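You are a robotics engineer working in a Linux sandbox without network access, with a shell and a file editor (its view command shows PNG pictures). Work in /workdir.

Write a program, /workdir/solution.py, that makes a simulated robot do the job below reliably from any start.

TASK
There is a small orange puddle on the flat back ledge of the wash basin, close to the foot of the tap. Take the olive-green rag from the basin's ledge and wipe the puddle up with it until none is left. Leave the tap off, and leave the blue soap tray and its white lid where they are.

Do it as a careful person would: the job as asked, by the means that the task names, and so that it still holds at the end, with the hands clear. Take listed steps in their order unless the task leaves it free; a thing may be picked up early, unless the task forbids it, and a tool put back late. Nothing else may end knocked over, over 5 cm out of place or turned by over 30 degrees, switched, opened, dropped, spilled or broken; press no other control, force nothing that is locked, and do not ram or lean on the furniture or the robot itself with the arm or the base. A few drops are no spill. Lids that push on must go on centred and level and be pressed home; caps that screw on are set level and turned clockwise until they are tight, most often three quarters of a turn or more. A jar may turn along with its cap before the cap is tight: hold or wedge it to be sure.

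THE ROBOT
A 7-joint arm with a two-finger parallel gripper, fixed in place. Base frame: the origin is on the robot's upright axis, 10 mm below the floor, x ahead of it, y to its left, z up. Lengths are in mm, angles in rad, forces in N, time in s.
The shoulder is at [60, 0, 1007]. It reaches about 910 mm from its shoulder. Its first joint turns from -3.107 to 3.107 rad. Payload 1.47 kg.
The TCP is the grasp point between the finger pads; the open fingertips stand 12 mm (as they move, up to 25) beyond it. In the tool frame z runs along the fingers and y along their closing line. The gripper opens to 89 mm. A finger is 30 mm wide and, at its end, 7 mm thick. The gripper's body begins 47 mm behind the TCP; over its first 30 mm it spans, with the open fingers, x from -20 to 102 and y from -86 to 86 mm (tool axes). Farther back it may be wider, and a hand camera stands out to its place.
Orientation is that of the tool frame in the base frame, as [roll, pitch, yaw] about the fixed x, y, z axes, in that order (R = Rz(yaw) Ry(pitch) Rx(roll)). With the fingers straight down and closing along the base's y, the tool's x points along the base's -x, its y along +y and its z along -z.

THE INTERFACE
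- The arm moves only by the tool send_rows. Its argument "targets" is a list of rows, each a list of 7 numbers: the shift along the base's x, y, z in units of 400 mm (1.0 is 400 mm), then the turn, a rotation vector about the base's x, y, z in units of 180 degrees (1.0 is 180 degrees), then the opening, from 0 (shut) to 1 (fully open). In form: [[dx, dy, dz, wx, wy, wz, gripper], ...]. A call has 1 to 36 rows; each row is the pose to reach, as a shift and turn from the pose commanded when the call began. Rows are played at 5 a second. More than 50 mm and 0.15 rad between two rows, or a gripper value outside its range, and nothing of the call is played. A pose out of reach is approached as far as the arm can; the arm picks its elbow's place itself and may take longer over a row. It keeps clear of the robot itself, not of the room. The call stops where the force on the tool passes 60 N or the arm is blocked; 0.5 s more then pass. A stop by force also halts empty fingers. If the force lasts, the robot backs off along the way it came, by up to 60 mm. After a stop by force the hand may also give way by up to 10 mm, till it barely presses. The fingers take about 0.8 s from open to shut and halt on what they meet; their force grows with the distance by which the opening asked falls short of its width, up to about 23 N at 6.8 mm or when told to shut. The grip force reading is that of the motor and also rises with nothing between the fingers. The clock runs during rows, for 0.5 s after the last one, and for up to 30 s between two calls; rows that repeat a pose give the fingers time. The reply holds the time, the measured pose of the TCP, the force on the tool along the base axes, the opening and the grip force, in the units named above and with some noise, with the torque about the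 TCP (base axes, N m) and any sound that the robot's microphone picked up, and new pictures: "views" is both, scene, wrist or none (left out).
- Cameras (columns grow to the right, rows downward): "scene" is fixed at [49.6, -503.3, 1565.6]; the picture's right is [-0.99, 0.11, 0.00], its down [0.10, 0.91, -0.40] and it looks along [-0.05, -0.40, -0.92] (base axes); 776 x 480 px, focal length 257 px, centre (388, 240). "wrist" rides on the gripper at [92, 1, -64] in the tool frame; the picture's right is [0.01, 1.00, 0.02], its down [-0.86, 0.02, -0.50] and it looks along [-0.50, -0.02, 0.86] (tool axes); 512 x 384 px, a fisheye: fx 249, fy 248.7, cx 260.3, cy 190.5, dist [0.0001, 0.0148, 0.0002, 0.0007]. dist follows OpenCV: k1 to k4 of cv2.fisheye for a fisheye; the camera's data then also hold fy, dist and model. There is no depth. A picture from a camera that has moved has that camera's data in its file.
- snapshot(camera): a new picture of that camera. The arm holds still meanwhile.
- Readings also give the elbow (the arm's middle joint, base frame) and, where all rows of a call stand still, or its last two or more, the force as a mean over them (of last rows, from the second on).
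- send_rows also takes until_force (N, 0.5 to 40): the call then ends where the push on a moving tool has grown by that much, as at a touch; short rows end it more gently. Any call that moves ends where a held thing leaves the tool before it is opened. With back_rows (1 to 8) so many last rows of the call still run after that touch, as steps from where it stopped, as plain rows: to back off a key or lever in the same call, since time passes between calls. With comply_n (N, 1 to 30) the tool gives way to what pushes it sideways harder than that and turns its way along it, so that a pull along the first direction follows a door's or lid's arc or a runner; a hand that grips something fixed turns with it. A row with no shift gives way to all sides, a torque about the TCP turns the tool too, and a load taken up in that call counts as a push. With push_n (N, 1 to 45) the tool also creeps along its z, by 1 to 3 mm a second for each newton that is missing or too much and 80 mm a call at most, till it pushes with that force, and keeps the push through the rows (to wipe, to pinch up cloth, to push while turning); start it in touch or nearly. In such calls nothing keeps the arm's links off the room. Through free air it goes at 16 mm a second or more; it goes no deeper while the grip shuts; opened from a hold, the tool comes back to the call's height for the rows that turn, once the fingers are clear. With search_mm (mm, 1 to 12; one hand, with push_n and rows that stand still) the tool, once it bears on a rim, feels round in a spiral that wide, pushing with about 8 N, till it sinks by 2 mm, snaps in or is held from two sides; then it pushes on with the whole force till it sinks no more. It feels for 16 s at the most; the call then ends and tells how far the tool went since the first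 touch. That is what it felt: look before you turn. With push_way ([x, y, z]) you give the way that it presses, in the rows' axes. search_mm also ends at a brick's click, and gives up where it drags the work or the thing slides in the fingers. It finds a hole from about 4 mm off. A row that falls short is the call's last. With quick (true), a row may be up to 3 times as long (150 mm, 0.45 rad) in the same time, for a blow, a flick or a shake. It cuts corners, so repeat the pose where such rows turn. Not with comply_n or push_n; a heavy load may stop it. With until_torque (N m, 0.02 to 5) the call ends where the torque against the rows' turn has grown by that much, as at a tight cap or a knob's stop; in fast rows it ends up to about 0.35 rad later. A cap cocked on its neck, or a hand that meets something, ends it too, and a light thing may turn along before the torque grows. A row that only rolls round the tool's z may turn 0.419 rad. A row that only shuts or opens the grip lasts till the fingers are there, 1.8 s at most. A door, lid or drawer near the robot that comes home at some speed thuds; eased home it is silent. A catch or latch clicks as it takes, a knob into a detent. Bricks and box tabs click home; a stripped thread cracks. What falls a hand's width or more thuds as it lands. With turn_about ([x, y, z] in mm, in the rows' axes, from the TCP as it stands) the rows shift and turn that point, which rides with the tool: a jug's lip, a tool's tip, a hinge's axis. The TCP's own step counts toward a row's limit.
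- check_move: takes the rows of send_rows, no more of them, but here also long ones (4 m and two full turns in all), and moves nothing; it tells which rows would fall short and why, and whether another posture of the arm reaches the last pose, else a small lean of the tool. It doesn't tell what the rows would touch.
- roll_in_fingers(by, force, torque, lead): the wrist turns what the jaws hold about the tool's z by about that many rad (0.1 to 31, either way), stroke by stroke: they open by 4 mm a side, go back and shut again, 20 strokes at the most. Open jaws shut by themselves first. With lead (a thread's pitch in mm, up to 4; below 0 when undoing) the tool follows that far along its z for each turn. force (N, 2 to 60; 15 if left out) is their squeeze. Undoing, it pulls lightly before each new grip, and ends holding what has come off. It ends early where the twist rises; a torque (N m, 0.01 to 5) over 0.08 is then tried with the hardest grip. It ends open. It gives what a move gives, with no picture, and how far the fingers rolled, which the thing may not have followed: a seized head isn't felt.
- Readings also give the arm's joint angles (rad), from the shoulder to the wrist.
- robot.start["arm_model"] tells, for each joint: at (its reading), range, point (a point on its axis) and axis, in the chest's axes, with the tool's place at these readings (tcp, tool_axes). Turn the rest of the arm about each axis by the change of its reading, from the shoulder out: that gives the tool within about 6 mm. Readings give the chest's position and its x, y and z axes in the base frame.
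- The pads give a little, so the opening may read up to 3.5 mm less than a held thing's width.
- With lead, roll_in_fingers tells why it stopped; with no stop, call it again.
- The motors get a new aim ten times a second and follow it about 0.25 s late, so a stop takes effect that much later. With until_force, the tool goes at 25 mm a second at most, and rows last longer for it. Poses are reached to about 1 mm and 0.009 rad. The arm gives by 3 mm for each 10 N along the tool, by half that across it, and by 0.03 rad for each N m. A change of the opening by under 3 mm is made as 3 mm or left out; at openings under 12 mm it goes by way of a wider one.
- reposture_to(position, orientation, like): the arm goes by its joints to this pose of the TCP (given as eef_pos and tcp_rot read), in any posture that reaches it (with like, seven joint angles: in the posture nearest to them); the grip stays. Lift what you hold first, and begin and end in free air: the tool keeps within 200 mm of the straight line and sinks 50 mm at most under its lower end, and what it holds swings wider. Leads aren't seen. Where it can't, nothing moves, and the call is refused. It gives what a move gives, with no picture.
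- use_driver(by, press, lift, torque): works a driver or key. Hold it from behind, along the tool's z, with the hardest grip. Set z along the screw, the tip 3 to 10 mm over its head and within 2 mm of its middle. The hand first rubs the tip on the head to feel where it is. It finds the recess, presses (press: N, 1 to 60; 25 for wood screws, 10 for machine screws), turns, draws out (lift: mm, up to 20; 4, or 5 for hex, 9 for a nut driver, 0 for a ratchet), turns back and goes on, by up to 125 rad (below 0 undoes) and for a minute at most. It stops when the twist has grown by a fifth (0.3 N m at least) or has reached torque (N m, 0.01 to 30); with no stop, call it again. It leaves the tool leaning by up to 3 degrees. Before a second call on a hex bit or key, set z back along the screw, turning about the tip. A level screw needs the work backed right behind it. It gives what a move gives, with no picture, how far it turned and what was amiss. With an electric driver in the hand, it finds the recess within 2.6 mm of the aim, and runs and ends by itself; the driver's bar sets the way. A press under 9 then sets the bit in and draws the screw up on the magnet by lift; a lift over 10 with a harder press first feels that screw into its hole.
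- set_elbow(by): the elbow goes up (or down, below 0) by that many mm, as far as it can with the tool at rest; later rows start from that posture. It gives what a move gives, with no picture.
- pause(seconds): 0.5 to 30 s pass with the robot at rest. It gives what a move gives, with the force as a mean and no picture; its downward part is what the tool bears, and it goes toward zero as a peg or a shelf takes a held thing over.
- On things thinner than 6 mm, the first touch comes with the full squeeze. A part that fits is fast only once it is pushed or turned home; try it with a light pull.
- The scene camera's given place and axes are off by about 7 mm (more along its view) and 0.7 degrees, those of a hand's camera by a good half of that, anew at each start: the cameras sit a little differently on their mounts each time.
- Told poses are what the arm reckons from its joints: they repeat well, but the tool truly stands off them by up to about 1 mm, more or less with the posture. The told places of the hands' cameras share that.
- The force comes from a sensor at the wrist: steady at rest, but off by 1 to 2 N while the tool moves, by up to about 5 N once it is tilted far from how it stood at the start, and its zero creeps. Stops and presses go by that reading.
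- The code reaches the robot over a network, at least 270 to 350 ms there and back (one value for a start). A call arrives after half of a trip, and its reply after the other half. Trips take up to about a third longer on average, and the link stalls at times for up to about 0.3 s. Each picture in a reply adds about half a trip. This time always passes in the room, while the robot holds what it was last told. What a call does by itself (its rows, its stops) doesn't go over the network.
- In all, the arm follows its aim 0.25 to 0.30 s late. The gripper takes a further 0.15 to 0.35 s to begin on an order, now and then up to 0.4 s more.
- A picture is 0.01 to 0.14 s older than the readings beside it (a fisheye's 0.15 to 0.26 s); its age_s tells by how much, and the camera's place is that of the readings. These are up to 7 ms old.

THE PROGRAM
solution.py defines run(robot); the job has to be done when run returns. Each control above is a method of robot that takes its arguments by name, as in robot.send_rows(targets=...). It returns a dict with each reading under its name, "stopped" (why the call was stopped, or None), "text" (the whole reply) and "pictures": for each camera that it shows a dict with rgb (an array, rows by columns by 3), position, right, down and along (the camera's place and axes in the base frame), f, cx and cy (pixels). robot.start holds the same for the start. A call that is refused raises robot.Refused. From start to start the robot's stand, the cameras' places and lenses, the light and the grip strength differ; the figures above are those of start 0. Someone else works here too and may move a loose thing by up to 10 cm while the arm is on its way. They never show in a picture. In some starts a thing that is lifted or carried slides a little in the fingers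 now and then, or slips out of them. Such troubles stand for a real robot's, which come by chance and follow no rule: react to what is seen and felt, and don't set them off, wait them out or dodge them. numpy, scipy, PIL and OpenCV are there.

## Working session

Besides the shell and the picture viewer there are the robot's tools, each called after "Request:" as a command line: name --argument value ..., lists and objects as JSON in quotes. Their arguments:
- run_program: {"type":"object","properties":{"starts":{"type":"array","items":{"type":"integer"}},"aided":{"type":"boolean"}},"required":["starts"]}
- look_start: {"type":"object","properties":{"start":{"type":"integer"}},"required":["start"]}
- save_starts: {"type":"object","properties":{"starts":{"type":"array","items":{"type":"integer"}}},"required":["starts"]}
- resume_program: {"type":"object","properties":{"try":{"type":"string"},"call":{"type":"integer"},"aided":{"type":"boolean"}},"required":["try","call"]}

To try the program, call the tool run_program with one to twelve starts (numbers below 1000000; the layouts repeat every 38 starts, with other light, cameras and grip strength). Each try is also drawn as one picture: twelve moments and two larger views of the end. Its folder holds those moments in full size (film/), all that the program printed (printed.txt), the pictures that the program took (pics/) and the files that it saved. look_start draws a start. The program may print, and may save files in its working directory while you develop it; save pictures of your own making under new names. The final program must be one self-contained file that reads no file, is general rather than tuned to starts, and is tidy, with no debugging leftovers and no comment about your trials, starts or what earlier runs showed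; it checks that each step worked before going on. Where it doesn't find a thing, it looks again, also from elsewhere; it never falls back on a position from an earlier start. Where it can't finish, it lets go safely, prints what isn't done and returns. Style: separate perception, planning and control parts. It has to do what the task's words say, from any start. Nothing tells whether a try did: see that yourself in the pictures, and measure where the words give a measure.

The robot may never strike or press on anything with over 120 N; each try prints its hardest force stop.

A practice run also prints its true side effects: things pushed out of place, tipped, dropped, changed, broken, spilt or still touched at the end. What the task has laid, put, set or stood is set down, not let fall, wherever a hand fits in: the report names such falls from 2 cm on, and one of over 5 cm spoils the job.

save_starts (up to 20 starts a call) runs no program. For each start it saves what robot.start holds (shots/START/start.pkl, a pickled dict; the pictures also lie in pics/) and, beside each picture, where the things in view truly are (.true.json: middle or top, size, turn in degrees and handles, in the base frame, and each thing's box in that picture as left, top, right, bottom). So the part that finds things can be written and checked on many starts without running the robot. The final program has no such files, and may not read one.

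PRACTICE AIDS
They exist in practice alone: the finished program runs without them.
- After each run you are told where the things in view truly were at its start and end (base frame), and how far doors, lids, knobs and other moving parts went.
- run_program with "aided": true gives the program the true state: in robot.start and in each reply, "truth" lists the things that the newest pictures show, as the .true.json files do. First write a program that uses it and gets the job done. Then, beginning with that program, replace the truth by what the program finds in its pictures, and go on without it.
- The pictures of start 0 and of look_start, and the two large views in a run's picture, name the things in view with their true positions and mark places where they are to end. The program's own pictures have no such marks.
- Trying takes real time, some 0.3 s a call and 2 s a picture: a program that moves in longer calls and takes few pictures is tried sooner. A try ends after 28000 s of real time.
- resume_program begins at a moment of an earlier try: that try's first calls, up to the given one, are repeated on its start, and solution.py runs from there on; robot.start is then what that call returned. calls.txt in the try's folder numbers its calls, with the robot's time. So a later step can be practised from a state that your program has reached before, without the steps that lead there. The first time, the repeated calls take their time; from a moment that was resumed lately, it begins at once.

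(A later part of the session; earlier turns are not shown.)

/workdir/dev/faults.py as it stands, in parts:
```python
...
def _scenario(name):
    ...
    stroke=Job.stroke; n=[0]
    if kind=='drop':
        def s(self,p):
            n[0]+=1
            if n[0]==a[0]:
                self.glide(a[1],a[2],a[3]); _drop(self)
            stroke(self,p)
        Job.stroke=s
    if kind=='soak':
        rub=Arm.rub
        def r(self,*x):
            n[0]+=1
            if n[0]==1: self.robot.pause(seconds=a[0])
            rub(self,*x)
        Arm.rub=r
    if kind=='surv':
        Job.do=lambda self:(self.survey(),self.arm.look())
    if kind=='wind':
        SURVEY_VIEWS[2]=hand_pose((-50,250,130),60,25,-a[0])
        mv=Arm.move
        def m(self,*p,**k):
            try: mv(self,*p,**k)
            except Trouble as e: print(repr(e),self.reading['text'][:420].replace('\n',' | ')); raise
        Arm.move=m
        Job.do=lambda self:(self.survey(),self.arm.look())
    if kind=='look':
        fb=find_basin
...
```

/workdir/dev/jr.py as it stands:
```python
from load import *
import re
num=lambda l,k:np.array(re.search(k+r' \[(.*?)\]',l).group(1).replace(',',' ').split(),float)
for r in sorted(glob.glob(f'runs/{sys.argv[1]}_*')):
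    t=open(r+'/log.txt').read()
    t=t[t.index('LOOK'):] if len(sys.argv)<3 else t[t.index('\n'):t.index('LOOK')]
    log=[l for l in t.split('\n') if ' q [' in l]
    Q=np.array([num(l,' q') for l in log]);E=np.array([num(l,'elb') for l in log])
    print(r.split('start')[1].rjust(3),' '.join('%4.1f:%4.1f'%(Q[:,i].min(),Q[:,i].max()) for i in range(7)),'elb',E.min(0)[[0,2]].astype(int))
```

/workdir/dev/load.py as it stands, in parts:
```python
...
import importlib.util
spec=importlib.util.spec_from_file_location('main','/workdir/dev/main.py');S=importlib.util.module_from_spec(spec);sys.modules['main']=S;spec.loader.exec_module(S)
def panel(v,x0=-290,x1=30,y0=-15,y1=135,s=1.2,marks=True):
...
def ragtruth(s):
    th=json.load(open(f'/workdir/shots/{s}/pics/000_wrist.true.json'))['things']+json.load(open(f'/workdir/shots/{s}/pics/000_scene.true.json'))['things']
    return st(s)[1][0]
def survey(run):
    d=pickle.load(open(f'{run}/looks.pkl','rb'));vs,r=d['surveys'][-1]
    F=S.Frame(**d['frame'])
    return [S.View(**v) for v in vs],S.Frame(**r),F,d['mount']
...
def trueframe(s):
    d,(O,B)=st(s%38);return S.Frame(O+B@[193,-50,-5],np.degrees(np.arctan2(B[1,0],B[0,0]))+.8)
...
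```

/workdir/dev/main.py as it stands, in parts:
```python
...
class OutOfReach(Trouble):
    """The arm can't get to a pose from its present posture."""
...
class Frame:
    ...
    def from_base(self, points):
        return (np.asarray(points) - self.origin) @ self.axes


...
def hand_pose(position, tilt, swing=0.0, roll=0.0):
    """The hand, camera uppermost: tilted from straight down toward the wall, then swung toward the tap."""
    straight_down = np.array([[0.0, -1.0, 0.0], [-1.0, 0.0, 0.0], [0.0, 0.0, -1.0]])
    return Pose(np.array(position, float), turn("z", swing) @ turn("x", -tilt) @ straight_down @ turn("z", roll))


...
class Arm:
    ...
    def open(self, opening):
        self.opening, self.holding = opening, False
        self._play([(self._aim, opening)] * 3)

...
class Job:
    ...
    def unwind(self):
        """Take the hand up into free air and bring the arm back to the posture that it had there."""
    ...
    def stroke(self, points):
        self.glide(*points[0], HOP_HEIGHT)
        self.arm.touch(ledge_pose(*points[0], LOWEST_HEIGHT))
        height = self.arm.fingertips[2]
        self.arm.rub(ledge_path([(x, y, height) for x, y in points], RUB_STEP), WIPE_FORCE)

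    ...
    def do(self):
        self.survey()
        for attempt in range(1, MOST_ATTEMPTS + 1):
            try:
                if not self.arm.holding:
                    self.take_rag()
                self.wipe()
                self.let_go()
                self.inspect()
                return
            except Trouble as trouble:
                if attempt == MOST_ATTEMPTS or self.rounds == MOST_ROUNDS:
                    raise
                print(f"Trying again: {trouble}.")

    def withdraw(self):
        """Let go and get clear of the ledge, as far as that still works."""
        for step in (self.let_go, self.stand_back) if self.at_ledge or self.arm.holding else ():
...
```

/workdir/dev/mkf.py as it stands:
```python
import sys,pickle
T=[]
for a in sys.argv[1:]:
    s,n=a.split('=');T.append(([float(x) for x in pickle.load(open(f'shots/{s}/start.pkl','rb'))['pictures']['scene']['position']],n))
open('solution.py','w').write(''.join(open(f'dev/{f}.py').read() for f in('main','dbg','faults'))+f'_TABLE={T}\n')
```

Request:
run_program --starts '[3,9,10,13,20,4,8,0,25,18,2]' --aided true

```text
start 3: the program ran to its end; ended at 33 s after 15 calls; force stops 0; side effects: none; picture: runs/021_start3/film.png
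truly, at the start (base frame, mm): wiping rag middle [222.0, -755.0, 849.0], its own corners [[310.0, -729.0, 863.0], [210.0, -839.0, 865.0], [207.0, -835.0, 859.0], [307.0, -730.0, 865.0]], 48% lying open; basin tap middle [348.0, -609.0, 952.0], turned to 0.0 degrees (shut 0.0, open 90.0); soap case lid middle [388.0, -535.0, 858.0], turned 176.0 degrees; soap case middle [464.0, -428.0, 854.0], turned -90.0 degrees
truly, at the end (base frame, mm): wiping rag middle [222.0, -755.0, 849.0], its own corners [[310.0, -729.0, 863.0], [210.0, -839.0, 865.0], [207.0, -835.0, 859.0], [307.0, -730.0, 865.0]], 48% lying open; basin tap middle [348.0, -609.0, 952.0], turned to 0.0 degrees (shut 0.0, open 90.0); soap case lid middle [388.0, -535.0, 858.0], turned 176.0 degrees; soap case middle [464.0, -428.0, 854.0], turned -90.0 degrees
truly, parts that move: basin tap turns from 0 (shut) to 90 (open) degrees: 0 at the start, 0 to 0 on the way, 0 at the end
Done: the puddle is wiped up and the rag is back on the ledge.

start 9: the program ran to its end; ended at 34 s after 15 calls; force stops 0; side effects: none; picture: runs/021_start9/film.png
truly, at the start (base frame, mm): wiping rag middle [683.0, -275.0, 841.0], its own corners [[727.0, -196.0, 855.0], [733.0, -344.0, 857.0], [729.0, -343.0, 851.0], [726.0, -198.0, 857.0]], 48% lying open; basin tap middle [670.0, -84.0, 944.0], turned to 0.0 degrees (shut 0.0, open 90.0); soap case lid middle [641.0, -8.0, 850.0], turned -133.0 degrees
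truly, at the end (base frame, mm): wiping rag middle [683.0, -275.0, 841.0], its own corners [[727.0, -196.0, 855.0], [733.0, -344.0, 857.0], [729.0, -343.0, 851.0], [726.0, -198.0, 857.0]], 48% lying open; basin tap middle [670.0, -84.0, 944.0], turned to 0.0 degrees (shut 0.0, open 90.0); soap case lid middle [641.0, -8.0, 850.0], turned -133.0 degrees; soap case middle [618.0, 126.0, 846.0], turned -74.0 degrees
truly, parts that move: basin tap turns from 0 (shut) to 90 (open) degrees: 0 at the start, 0 to 0 on the way, 0 at the end
Done: the puddle is wiped up and the rag is back on the ledge.

start 10: the program ran to its end; ended at 37 s after 17 calls; force stops 0; side effects: none; picture: runs/021_start10/film.png
truly, at the start (base frame, mm): wiping rag middle [256.0, -692.0, 846.0], its own corners [[342.0, -663.0, 860.0], [247.0, -776.0, 862.0], [244.0, -773.0, 856.0], [340.0, -664.0, 862.0]], 48% lying open; soap case middle [479.0, -350.0, 851.0], turned -122.0 degrees; soap case lid middle [413.0, -471.0, 855.0], turned -177.0 degrees; basin tap middle [376.0, -542.0, 949.0], turned to 0.0 degrees (shut 0.0, open 90.0)
truly, at the end (base frame, mm): wiping rag middle [256.0, -692.0, 846.0], its own corners [[342.0, -663.0, 860.0], [247.0, -776.0, 862.0], [244.0, -773.0, 856.0], [340.0, -664.0, 862.0]], 48% lying open; basin tap middle [376.0, -542.0, 949.0], turned to 0.0 degrees (shut 0.0, open 90.0); soap case lid middle [413.0, -471.0, 855.0], turned -177.0 degrees; soap case middle [479.0, -350.0, 851.0], turned -122.0 degrees
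truly, parts that move: basin tap turns from 0 (shut) to 90 (open) degrees: 0 at the start, 0 to 0 on the way, 0 at the end
Done: the puddle is wiped up and the rag is back on the ledge.

start 13: the program ran to its end; ended at 38 s after 17 calls; force stops 0; side effects: none; picture: runs/021_start13/film.png
truly, at the start (base frame, mm): wiping rag middle [235.0, -717.0, 840.0], its own corners [[322.0, -692.0, 854.0], [223.0, -801.0, 857.0], [220.0, -798.0, 850.0], [320.0, -693.0, 856.0]], 48% lying open; soap case middle [466.0, -384.0, 845.0], turned -107.0 degrees; soap case lid middle [395.0, -502.0, 849.0], turned -175.0 degrees; basin tap middle [360.0, -572.0, 943.0], turned to 0.0 degrees (shut 0.0, open 90.0)
truly, at the end (base frame, mm): wiping rag middle [235.0, -717.0, 840.0], its own corners [[322.0, -692.0, 854.0], [223.0, -801.0, 857.0], [220.0, -798.0, 850.0], [320.0, -693.0, 856.0]], 48% lying open; basin tap middle [360.0, -572.0, 943.0], turned to 0.0 degrees (shut 0.0, open 90.0); soap case lid middle [395.0, -502.0, 849.0], turned -175.0 degrees; soap case middle [466.0, -384.0, 845.0], turned -107.0 degrees
truly, parts that move: basin tap turns from 0 (shut) to 90 (open) degrees: 0 at the start, 0 to 0 on the way, 0 at the end
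Done: the puddle is wiped up and the rag is back on the ledge.

start 20: the program ran to its end; ended at 34 s after 15 calls; force stops 0; side effects: none; picture: runs/021_start20/film.png
truly, at the start (base frame, mm): wiping rag middle [168.0, -687.0, 836.0], its own corners [[257.0, -673.0, 851.0], [146.0, -769.0, 853.0], [143.0, -765.0, 847.0], [255.0, -673.0, 852.0]], 48% lying open; basin tap middle [310.0, -558.0, 940.0], turned to 0.0 degrees (shut 0.0, open 90.0); soap case lid middle [355.0, -484.0, 846.0], turned 160.0 degrees
truly, at the end (base frame, mm): wiping rag middle [168.0, -687.0, 836.0], its own corners [[257.0, -673.0, 851.0], [146.0, -769.0, 853.0], [143.0, -765.0, 847.0], [255.0, -673.0, 852.0]], 48% lying open; basin tap middle [310.0, -558.0, 940.0], turned to 0.0 degrees (shut 0.0, open 90.0); soap case lid middle [355.0, -484.0, 846.0], turned 160.0 degrees; soap case middle [442.0, -386.0, 842.0], turned -131.0 degrees
truly, parts that move: basin tap turns from 0 (shut) to 90 (open) degrees: 0 at the start, 0 to 0 on the way, 0 at the end
Done: the puddle is wiped up and the rag is back on the ledge.

start 4: the program ran to its end; ended at 36 s after 15 calls; force stops 0; side effects: none; picture: runs/021_start4/film.png
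truly, at the start (base frame, mm): wiping rag middle [713.0, -343.0, 851.0], its own corners [[762.0, -266.0, 865.0], [759.0, -414.0, 867.0], [755.0, -413.0, 861.0], [761.0, -268.0, 867.0]], 48% lying open
truly, at the end (base frame, mm): wiping rag middle [713.0, -343.0, 851.0], its own corners [[762.0, -266.0, 865.0], [759.0, -414.0, 867.0], [755.0, -413.0, 861.0], [761.0, -268.0, 867.0]], 48% lying open; basin tap middle [712.0, -151.0, 954.0], turned to 0.0 degrees (shut 0.0, open 90.0); soap case lid middle [688.0, -73.0, 860.0], turned -151.0 degrees; soap case middle [675.0, 60.0, 856.0], turned -87.0 degrees
truly, parts that move: basin tap turns from 0 (shut) to 90 (open) degrees: 0 at the start, 0 to 0 on the way, 0 at the end
Done: the puddle is wiped up and the rag is back on the ledge.

start 8: the program ran to its end; ended at 35 s after 15 calls; force stops 0; side effects: none; picture: runs/021_start8/film.png
truly, at the start (base frame, mm): wiping rag middle [659.0, -362.0, 838.0], its own corners [[706.0, -285.0, 853.0], [706.0, -433.0, 855.0], [702.0, -432.0, 849.0], [705.0, -287.0, 854.0]], 48% lying open
truly, at the end (base frame, mm): wiping rag middle [659.0, -362.0, 838.0], its own corners [[706.0, -285.0, 853.0], [706.0, -433.0, 855.0], [702.0, -432.0, 849.0], [705.0, -287.0, 854.0]], 48% lying open; basin tap middle [654.0, -170.0, 942.0], turned to 0.0 degrees (shut 0.0, open 90.0); soap case lid middle [632.0, -93.0, 848.0], turned -141.0 degrees; soap case middle [616.0, 42.0, 844.0], turned -73.0 degrees
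truly, parts that move: basin tap turns from 0 (shut) to 90 (open) degrees: 0 at the start, 0 to 0 on the way, 0 at the end
Done: the puddle is wiped up and the rag is back on the ledge.

start 0: the program ran to its end; ended at 33 s after 15 calls; force stops 0; side effects: none; picture: runs/021_start0/film.png
truly, at the start (base frame, mm): wiping rag middle [205.0, -717.0, 856.0], its own corners [[293.0, -695.0, 870.0], [190.0, -800.0, 872.0], [187.0, -797.0, 866.0], [291.0, -695.0, 872.0]], 48% lying open
truly, at the end (base frame, mm): wiping rag middle [205.0, -717.0, 856.0], its own corners [[293.0, -695.0, 870.0], [190.0, -800.0, 872.0], [187.0, -797.0, 866.0], [291.0, -695.0, 872.0]], 48% lying open; basin tap middle [335.0, -576.0, 959.0], turned to 0.0 degrees (shut 0.0, open 90.0); soap case lid middle [368.0, -507.0, 865.0], turned -174.0 degrees; soap case middle [447.0, -396.0, 861.0], turned -116.0 degrees
truly, parts that move: basin tap turns from 0 (shut) to 90 (open) degrees: 0 at the start, 0 to 0 on the way, 0 at the end
Done: the puddle is wiped up and the rag is back on the ledge.

start 25: the program ran to its end; ended at 35 s after 15 calls; force stops 0; side effects: none; picture: runs/021_start25/film.png
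truly, at the start (base frame, mm): wiping rag middle [148.0, -751.0, 837.0], its own corners [[238.0, -737.0, 851.0], [125.0, -832.0, 853.0], [122.0, -828.0, 847.0], [236.0, -738.0, 853.0]], 48% lying open; soap case middle [434.0, -464.0, 842.0], turned -108.0 degrees; soap case lid middle [337.0, -556.0, 846.0], turned 168.0 degrees; basin tap middle [292.0, -624.0, 940.0], turned to 0.0 degrees (shut 0.0, open 90.0)
truly, at the end (base frame, mm): wiping rag middle [148.0, -751.0, 837.0], its own corners [[238.0, -737.0, 851.0], [125.0, -832.0, 853.0], [122.0, -828.0, 847.0], [236.0, -738.0, 853.0]], 48% lying open; basin tap middle [292.0, -624.0, 940.0], turned to 0.0 degrees (shut 0.0, open 90.0); soap case lid middle [337.0, -556.0, 846.0], turned 168.0 degrees; soap case middle [434.0, -464.0, 842.0], turned -108.0 degrees
truly, parts that move: basin tap turns from 0 (shut) to 90 (open) degrees: 0 at the start, 0 to 0 on the way, 0 at the end
Done: the puddle is wiped up and the rag is back on the ledge.

start 18: the program ran to its end; ended at 36 s after 15 calls; force stops 0; side effects: none; picture: runs/021_start18/film.png
truly, at the start (base frame, mm): wiping rag middle [103.0, -808.0, 841.0], its own corners [[193.0, -796.0, 855.0], [78.0, -889.0, 858.0], [76.0, -886.0, 851.0], [190.0, -797.0, 857.0]], 48% lying open; basin tap middle [248.0, -683.0, 944.0], turned to 0.0 degrees (shut 0.0, open 90.0); soap case lid middle [295.0, -621.0, 850.0], turned 149.0 degrees; soap case middle [378.0, -517.0, 846.0], turned -115.0 degrees
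truly, at the end (base frame, mm): wiping rag middle [103.0, -808.0, 841.0], its own corners [[193.0, -796.0, 855.0], [78.0, -889.0, 858.0], [76.0, -886.0, 851.0], [190.0, -797.0, 857.0]], 48% lying open; basin tap middle [248.0, -683.0, 944.0], turned to 0.0 degrees (shut 0.0, open 90.0); soap case lid middle [295.0, -621.0, 850.0], turned 149.0 degrees; soap case middle [378.0, -517.0, 846.0], turned -115.0 degrees
truly, parts that move: basin tap turns from 0 (shut) to 90 (open) degrees: 0 at the start, 0 to 0 on the way, 0 at the end
Done: the puddle is wiped up and the rag is back on the ledge.

start 2: the program ran to its end; ended at 37 s after 15 calls; force stops 0; side effects: none; picture: runs/021_start2/film.png
truly, at the start (base frame, mm): wiping rag middle [171.0, -787.0, 839.0], its own corners [[260.0, -767.0, 853.0], [153.0, -870.0, 856.0], [151.0, -866.0, 849.0], [257.0, -768.0, 855.0]], 48% lying open; basin tap middle [305.0, -650.0, 942.0], turned to 0.0 degrees (shut 0.0, open 90.0); soap case lid middle [352.0, -581.0, 849.0], turned 170.0 degrees
truly, at the end (base frame, mm): wiping rag middle [171.0, -787.0, 839.0], its own corners [[260.0, -767.0, 853.0], [153.0, -870.0, 856.0], [151.0, -866.0, 849.0], [257.0, -768.0, 855.0]], 48% lying open; basin tap middle [305.0, -650.0, 942.0], turned to 0.0 degrees (shut 0.0, open 90.0); soap case lid middle [352.0, -581.0, 849.0], turned 170.0 degrees; soap case middle [428.0, -476.0, 844.0], turned -111.0 degrees
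truly, parts that move: basin tap turns from 0 (shut) to 90 (open) degrees: 0 at the start, 0 to 0 on the way, 0 at the end
Done: the puddle is wiped up and the rag is back on the ledge.
```

```bash
cd /workdir; python3 dev/jr.py 021 s; cat > dev/fe.py <<'E'
from load import *
for r in sorted(glob.glob(f'runs/{sys.argv[1]}_*')):
    s=int(r.split('start')[1])
    try: vs,ro,F,m=survey(r)
    except IndexError: continue
    print(s,len(vs),F.from_base(ragtruth(s%38)).round(1),round(F.yaw-trueframe(s).yaw,1),end='; ')
E
python3 dev/fe.py 021
```

```text
  0 -1.6:-1.2 -0.6: 0.3 -0.4:-0.1  2.1: 2.5  0.5: 1.5  0.6: 1.0 -2.3:-0.8 elb [154 428]
 10 -0.2: 0.4 -1.2:-0.5 -1.8:-0.9  2.3: 2.7 -0.7:-0.1  0.0: 1.1 -1.0:-0.2 elb [ -2 327]
 13 -0.4: 0.4 -1.3:-0.9 -1.8:-0.8  2.1: 2.5 -1.2:-0.7  0.3: 1.0 -0.4: 0.3 elb [-34 251]
 18 -2.7:-1.2 -0.3: 0.6 -0.5: 1.0  1.8: 2.2  0.5: 1.2  0.4: 0.9 -3.1:-1.0 elb [112 392]
  2 -3.1:-1.1 -0.4: 1.0 -0.6: 1.5  1.9: 2.3  0.1: 1.0  0.2: 1.0 -3.1:-0.9 elb [ 44 351]
 20 -1.6:-1.2 -0.8: 0.2 -0.4:-0.0  2.2: 2.6  0.5: 1.6  0.5: 1.0 -2.4:-0.9 elb [129 422]
 25 -0.9: 0.6 -0.8:-0.2 -2.0:-0.6  2.1: 2.5  0.0: 0.7  0.1: 0.8 -1.8:-0.7 elb [ 30 389]
  3 -1.0:-0.7 -0.6: 0.5 -0.9:-0.5  1.9: 2.3  0.2: 1.6  0.6: 0.9 -2.4:-0.9 elb [201 402]
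  4 -0.3: 0.2 -0.7: 0.3 -0.7:-0.2  2.1: 2.5  0.2: 1.8  0.3: 0.8 -2.4:-0.6 elb [122 426]
  8 -0.3: 1.2 -0.9:-0.2 -1.8:-0.4  2.3: 2.7  0.1: 0.7 -0.1: 0.9 -1.8:-0.6 elb [ -3 391]
  9  0.1: 1.3 -1.0:-0.4 -1.8:-0.5  2.5: 2.8 -0.3: 0.0 -0.2: 0.9 -1.0:-0.2 elb [-65 382]
0 6 [-192.9   51.1    6. ] 0.3; 10 6 [-192.2   47.8    6. ] -0.3; 13 6 [-192.3   49.3    4. ] 0.1; 18 6 [-192.3   45.9    3. ] 0.1; 2 6 [-191.6   42.2    2. ] -0.3; 20 6 [-190.8   45.6    4. ] -0.1; 25 6 [-193.5   49.     5. ] -0.3; 3 6 [-193.1   50.     5. ] 0.3; 4 6 [-190.6   48.7    3. ] 0.0; 8 6 [-193.2   49.2    5. ] 0.1; 9 6 [-192.2   48.8    5. ] 0.1; 
```

```bash
cd /workdir; python3 - <<'E'
s=open('dev/main.py').read()
def rep(a,b):
    global s
    assert s.count(a)==1,(s.count(a),a); s=s.replace(a,b)
rep('''                print(f"Trying again: {trouble}.")
''','''                print(f"Trying again: {trouble}.")
                if isinstance(trouble, OutOfReach):
                    self.unwind()
''')
open('dev/main.py','w').write(s)
f=open('dev/faults.py').read()
f=f.replace("SURVEY_VIEWS[2]=hand_pose((-50,250,130),60,25,-a[0])","SURVEY_VIEWS[:]=[hand_pose((-60, 270, 170), 55), hand_pose((-150, 260, 120), 60, -20), hand_pose((-110, 250, 130), a[0], 0, 25),hand_pose((-50, 250, 110), 65, 25), hand_pose((-110, 250, 110), 55, 0, -25)]")
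f=f.replace("    if kind=='soak':","""    if kind=='reach':
        def s(self,p):
            n[0]+=1
            if n[0]==a[0]: raise OutOfReach('INJECTED')
            stroke(self,p)
        Job.stroke=s
    if kind=='soak':""")
open('dev/faults.py','w').write(f)
E
python3 dev/mkf.py 3=wind:40 4=wind:60 21=reach:2 14=drop:2:-170:135:24 10=drop:1:-100:165:24 13=drop:2:-150:140:24 18=drop:3:-70:125:24
```

```text
(no output)
```

Request:
run_program --starts '[3,4,21,14,10,13,18]' --aided true

```text
start 3: the program ran to its end; ended at 43 s after 18 calls; force stops 0; side effects: none; picture: runs/022_start3/film.png
truly, at the start (base frame, mm): wiping rag middle [222.0, -755.0, 849.0], its own corners [[310.0, -729.0, 863.0], [210.0, -839.0, 865.0], [207.0, -835.0, 859.0], [307.0, -730.0, 865.0]], 48% lying open; basin tap middle [348.0, -609.0, 952.0], turned to 0.0 degrees (shut 0.0, open 90.0); soap case lid middle [388.0, -535.0, 858.0], turned 176.0 degrees; soap case middle [464.0, -428.0, 854.0], turned -90.0 degrees
truly, at the end (base frame, mm): wiping rag middle [222.0, -755.0, 849.0], its own corners [[310.0, -729.0, 863.0], [210.0, -839.0, 865.0], [207.0, -835.0, 859.0], [307.0, -730.0, 865.0]], 48% lying open; basin tap middle [348.0, -609.0, 952.0], turned to 0.0 degrees (shut 0.0, open 90.0); soap case lid middle [388.0, -535.0, 858.0], turned 176.0 degrees; soap case middle [464.0, -428.0, 854.0], turned -90.0 degrees
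truly, parts that move: basin tap turns from 0 (shut) to 90 (open) degrees: 0 at the start, 0 to 0 on the way, 0 at the end
OutOfReach('a move fell short') time_s: 25.7 | eef_pos: [159.9, -534.4, 940.2] | tcp_rot: [-2.836, -0.883, -0.932] | wrist_force: [0.0, 0.0, 0.1] | moment: [0.02, 0.01, 0.01] | gripper_width: 88.9 | finger_force: 0.0 | joint angles: [0.693, -1.838, -0.984, 1.84, 1.59, -1.286, -3.06] | elbow: [-134.9, -218.9, 957.9] | out of reach, approached as far as the arm can: row 5 (row 5: joint 7 at its end (1 is at the shoulder); short by 10.0 mm and 0.14 rad) | joints allow a 
Done: the puddle is wiped up and the rag is back on the ledge.

start 4: the program ran to its end; ended at 34 s after 15 calls; force stops 0; side effects: none; picture: runs/022_start4/film.png
truly, at the start (base frame, mm): wiping rag middle [713.0, -343.0, 851.0], its own corners [[762.0, -266.0, 865.0], [759.0, -414.0, 867.0], [755.0, -413.0, 861.0], [761.0, -268.0, 867.0]], 48% lying open
truly, at the end (base frame, mm): wiping rag middle [713.0, -343.0, 851.0], its own corners [[762.0, -266.0, 865.0], [759.0, -414.0, 867.0], [755.0, -413.0, 861.0], [761.0, -268.0, 867.0]], 48% lying open; basin tap middle [712.0, -151.0, 954.0], turned to 0.0 degrees (shut 0.0, open 90.0); soap case lid middle [688.0, -73.0, 860.0], turned -151.0 degrees; soap case middle [675.0, 60.0, 856.0], turned -87.0 degrees
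truly, parts that move: basin tap turns from 0 (shut) to 90 (open) degrees: 0 at the start, 0 to 0 on the way, 0 at the end
Done: the puddle is wiped up and the rag is back on the ledge.

start 21: the program ran to its end; ended at 152 s after 60 calls; force stops 0; side effects: none; picture: runs/022_start21/film.png
truly, at the start (base frame, mm): wiping rag middle [625.0, -481.0, 840.0], its own corners [[683.0, -411.0, 855.0], [663.0, -557.0, 857.0], [659.0, -556.0, 851.0], [681.0, -412.0, 856.0]], 48% lying open; basin tap middle [646.0, -290.0, 943.0], turned to 0.0 degrees (shut 0.0, open 90.0); soap case lid middle [634.0, -208.0, 850.0], turned -159.0 degrees
truly, at the end (base frame, mm): wiping rag middle [611.0, -504.0, 845.0], its own corners [[607.0, -520.0, 836.0], [637.0, -569.0, 857.0], [630.0, -568.0, 857.0], [646.0, -460.0, 839.0]], 31% lying open; basin tap middle [646.0, -290.0, 943.0], turned to 0.0 degrees (shut 0.0, open 90.0); soap case lid middle [634.0, -208.0, 850.0], turned -159.0 degrees; soap case middle [639.0, -75.0, 846.0], turned -55.0 degrees
truly, parts that move: basin tap turns from 0 (shut) to 90 (open) degrees: 0 at the start, 0 to 0 on the way, 0 at the end
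Trying again: INJECTED.
Done: the puddle is wiped up and the rag is back on the ledge.

start 14: the program ran to its end; ended at 163 s after 66 calls; force stops 0; side effects: none; picture: runs/022_start14/film.png
truly, at the start (base frame, mm): wiping rag middle [209.0, -748.0, 853.0], its own corners [[298.0, -729.0, 868.0], [191.0, -831.0, 870.0], [189.0, -827.0, 864.0], [296.0, -729.0, 869.0]], 48% lying open; basin tap middle [345.0, -612.0, 956.0], turned to 0.0 degrees (shut 0.0, open 90.0); soap case lid middle [392.0, -546.0, 863.0], turned -180.0 degrees
truly, at the end (base frame, mm): wiping rag middle [223.0, -741.0, 863.0], its own corners [[183.0, -771.0, 852.0], [171.0, -748.0, 849.0], [180.0, -733.0, 854.0], [199.0, -757.0, 857.0]], 18% lying open; basin tap middle [345.0, -612.0, 956.0], turned to 0.0 degrees (shut 0.0, open 90.0); soap case lid middle [392.0, -546.0, 863.0], turned -180.0 degrees; soap case middle [456.0, -432.0, 859.0], turned -98.0 degrees
truly, parts that move: basin tap turns from 0 (shut) to 90 (open) degrees: 0 at the start, 0 to 0 on the way, 0 at the end
INJECTED drop at [-170.6  135.2   21.7] width 0.0
Trying again: the rag slipped out of the fingers.
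Done: the puddle is wiped up and the rag is back on the ledge.

start 10: the program ran to its end; ended at 214 s after 79 calls; force stops 0; side effects: none; picture: runs/022_start10/film.png
truly, at the start (base frame, mm): wiping rag middle [256.0, -692.0, 846.0], its own corners [[342.0, -663.0, 860.0], [247.0, -776.0, 862.0], [244.0, -773.0, 856.0], [340.0, -664.0, 862.0]], 48% lying open; soap case middle [479.0, -350.0, 851.0], turned -122.0 degrees; soap case lid middle [413.0, -471.0, 855.0], turned -177.0 degrees; basin tap middle [376.0, -542.0, 949.0], turned to 0.0 degrees (shut 0.0, open 90.0)
truly, at the end (base frame, mm): wiping rag middle [260.0, -672.0, 854.0], its own corners [[281.0, -734.0, 852.0], [257.0, -712.0, 841.0], [236.0, -725.0, 842.0], [312.0, -700.0, 848.0]], 25% lying open; basin tap middle [376.0, -542.0, 949.0], turned to 0.0 degrees (shut 0.0, open 90.0); soap case lid middle [413.0, -471.0, 855.0], turned -177.0 degrees; soap case middle [479.0, -350.0, 851.0], turned -122.0 degrees
truly, parts that move: basin tap turns from 0 (shut) to 90 (open) degrees: 0 at the start, 0 to 0 on the way, 0 at the end
INJECTED drop at [-99.8 164.6  23.8] width 0.0
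Trying again: the rag slipped out of the fingers.
Done: the puddle is wiped up and the rag is back on the ledge.

start 13: the program ran to its end; ended at 224 s after 91 calls; force stops 0; side effects: none; picture: runs/022_start13/film.png
truly, at the start (base frame, mm): wiping rag middle [235.0, -717.0, 840.0], its own corners [[322.0, -692.0, 854.0], [223.0, -801.0, 857.0], [220.0, -798.0, 850.0], [320.0, -693.0, 856.0]], 48% lying open; soap case middle [466.0, -384.0, 845.0], turned -107.0 degrees; soap case lid middle [395.0, -502.0, 849.0], turned -175.0 degrees; basin tap middle [360.0, -572.0, 943.0], turned to 0.0 degrees (shut 0.0, open 90.0)
truly, at the end (base frame, mm): wiping rag middle [230.0, -710.0, 851.0], its own corners [[247.0, -682.0, 836.0], [169.0, -740.0, 844.0], [214.0, -694.0, 838.0], [186.0, -709.0, 835.0]], 25% lying open; basin tap middle [360.0, -572.0, 943.0], turned to 0.0 degrees (shut 0.0, open 90.0); soap case lid middle [395.0, -502.0, 849.0], turned -175.0 degrees; soap case middle [466.0, -384.0, 845.0], turned -107.0 degrees
truly, parts that move: basin tap turns from 0 (shut) to 90 (open) degrees: 0 at the start, 0 to 0 on the way, 0 at the end
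INJECTED drop at [-150.8  140.3   20.9] width 0.0
Trying again: the rag slipped out of the fingers.
Trying again: the rag is not back at its place.
Done: the puddle is wiped up and the rag is back on the ledge.

start 18: the program ran to its end; ended at 172 s after 70 calls; force stops 0; side effects: none; picture: runs/022_start18/film.png
truly, at the start (base frame, mm): wiping rag middle [103.0, -808.0, 841.0], its own corners [[193.0, -796.0, 855.0], [78.0, -889.0, 858.0], [76.0, -886.0, 851.0], [190.0, -797.0, 857.0]], 48% lying open; basin tap middle [248.0, -683.0, 944.0], turned to 0.0 degrees (shut 0.0, open 90.0); soap case lid middle [295.0, -621.0, 850.0], turned 149.0 degrees; soap case middle [378.0, -517.0, 846.0], turned -115.0 degrees
truly, at the end (base frame, mm): wiping rag middle [112.0, -780.0, 844.0], its own corners [[90.0, -766.0, 836.0], [106.0, -847.0, 839.0], [108.0, -840.0, 839.0], [102.0, -775.0, 836.0]], 33% lying open; basin tap middle [248.0, -683.0, 944.0], turned to 0.0 degrees (shut 0.0, open 90.0); soap case lid middle [295.0, -621.0, 850.0], turned 149.0 degrees; soap case middle [378.0, -517.0, 846.0], turned -115.0 degrees
truly, parts that move: basin tap turns from 0 (shut) to 90 (open) degrees: 0 at the start, 0 to 0 on the way, 0 at the end
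INJECTED drop at [-70.9 126.1  20.6] width 0.0
Trying again: the rag slipped out of the fingers.
Done: the puddle is wiped up and the rag is back on the ledge.
```

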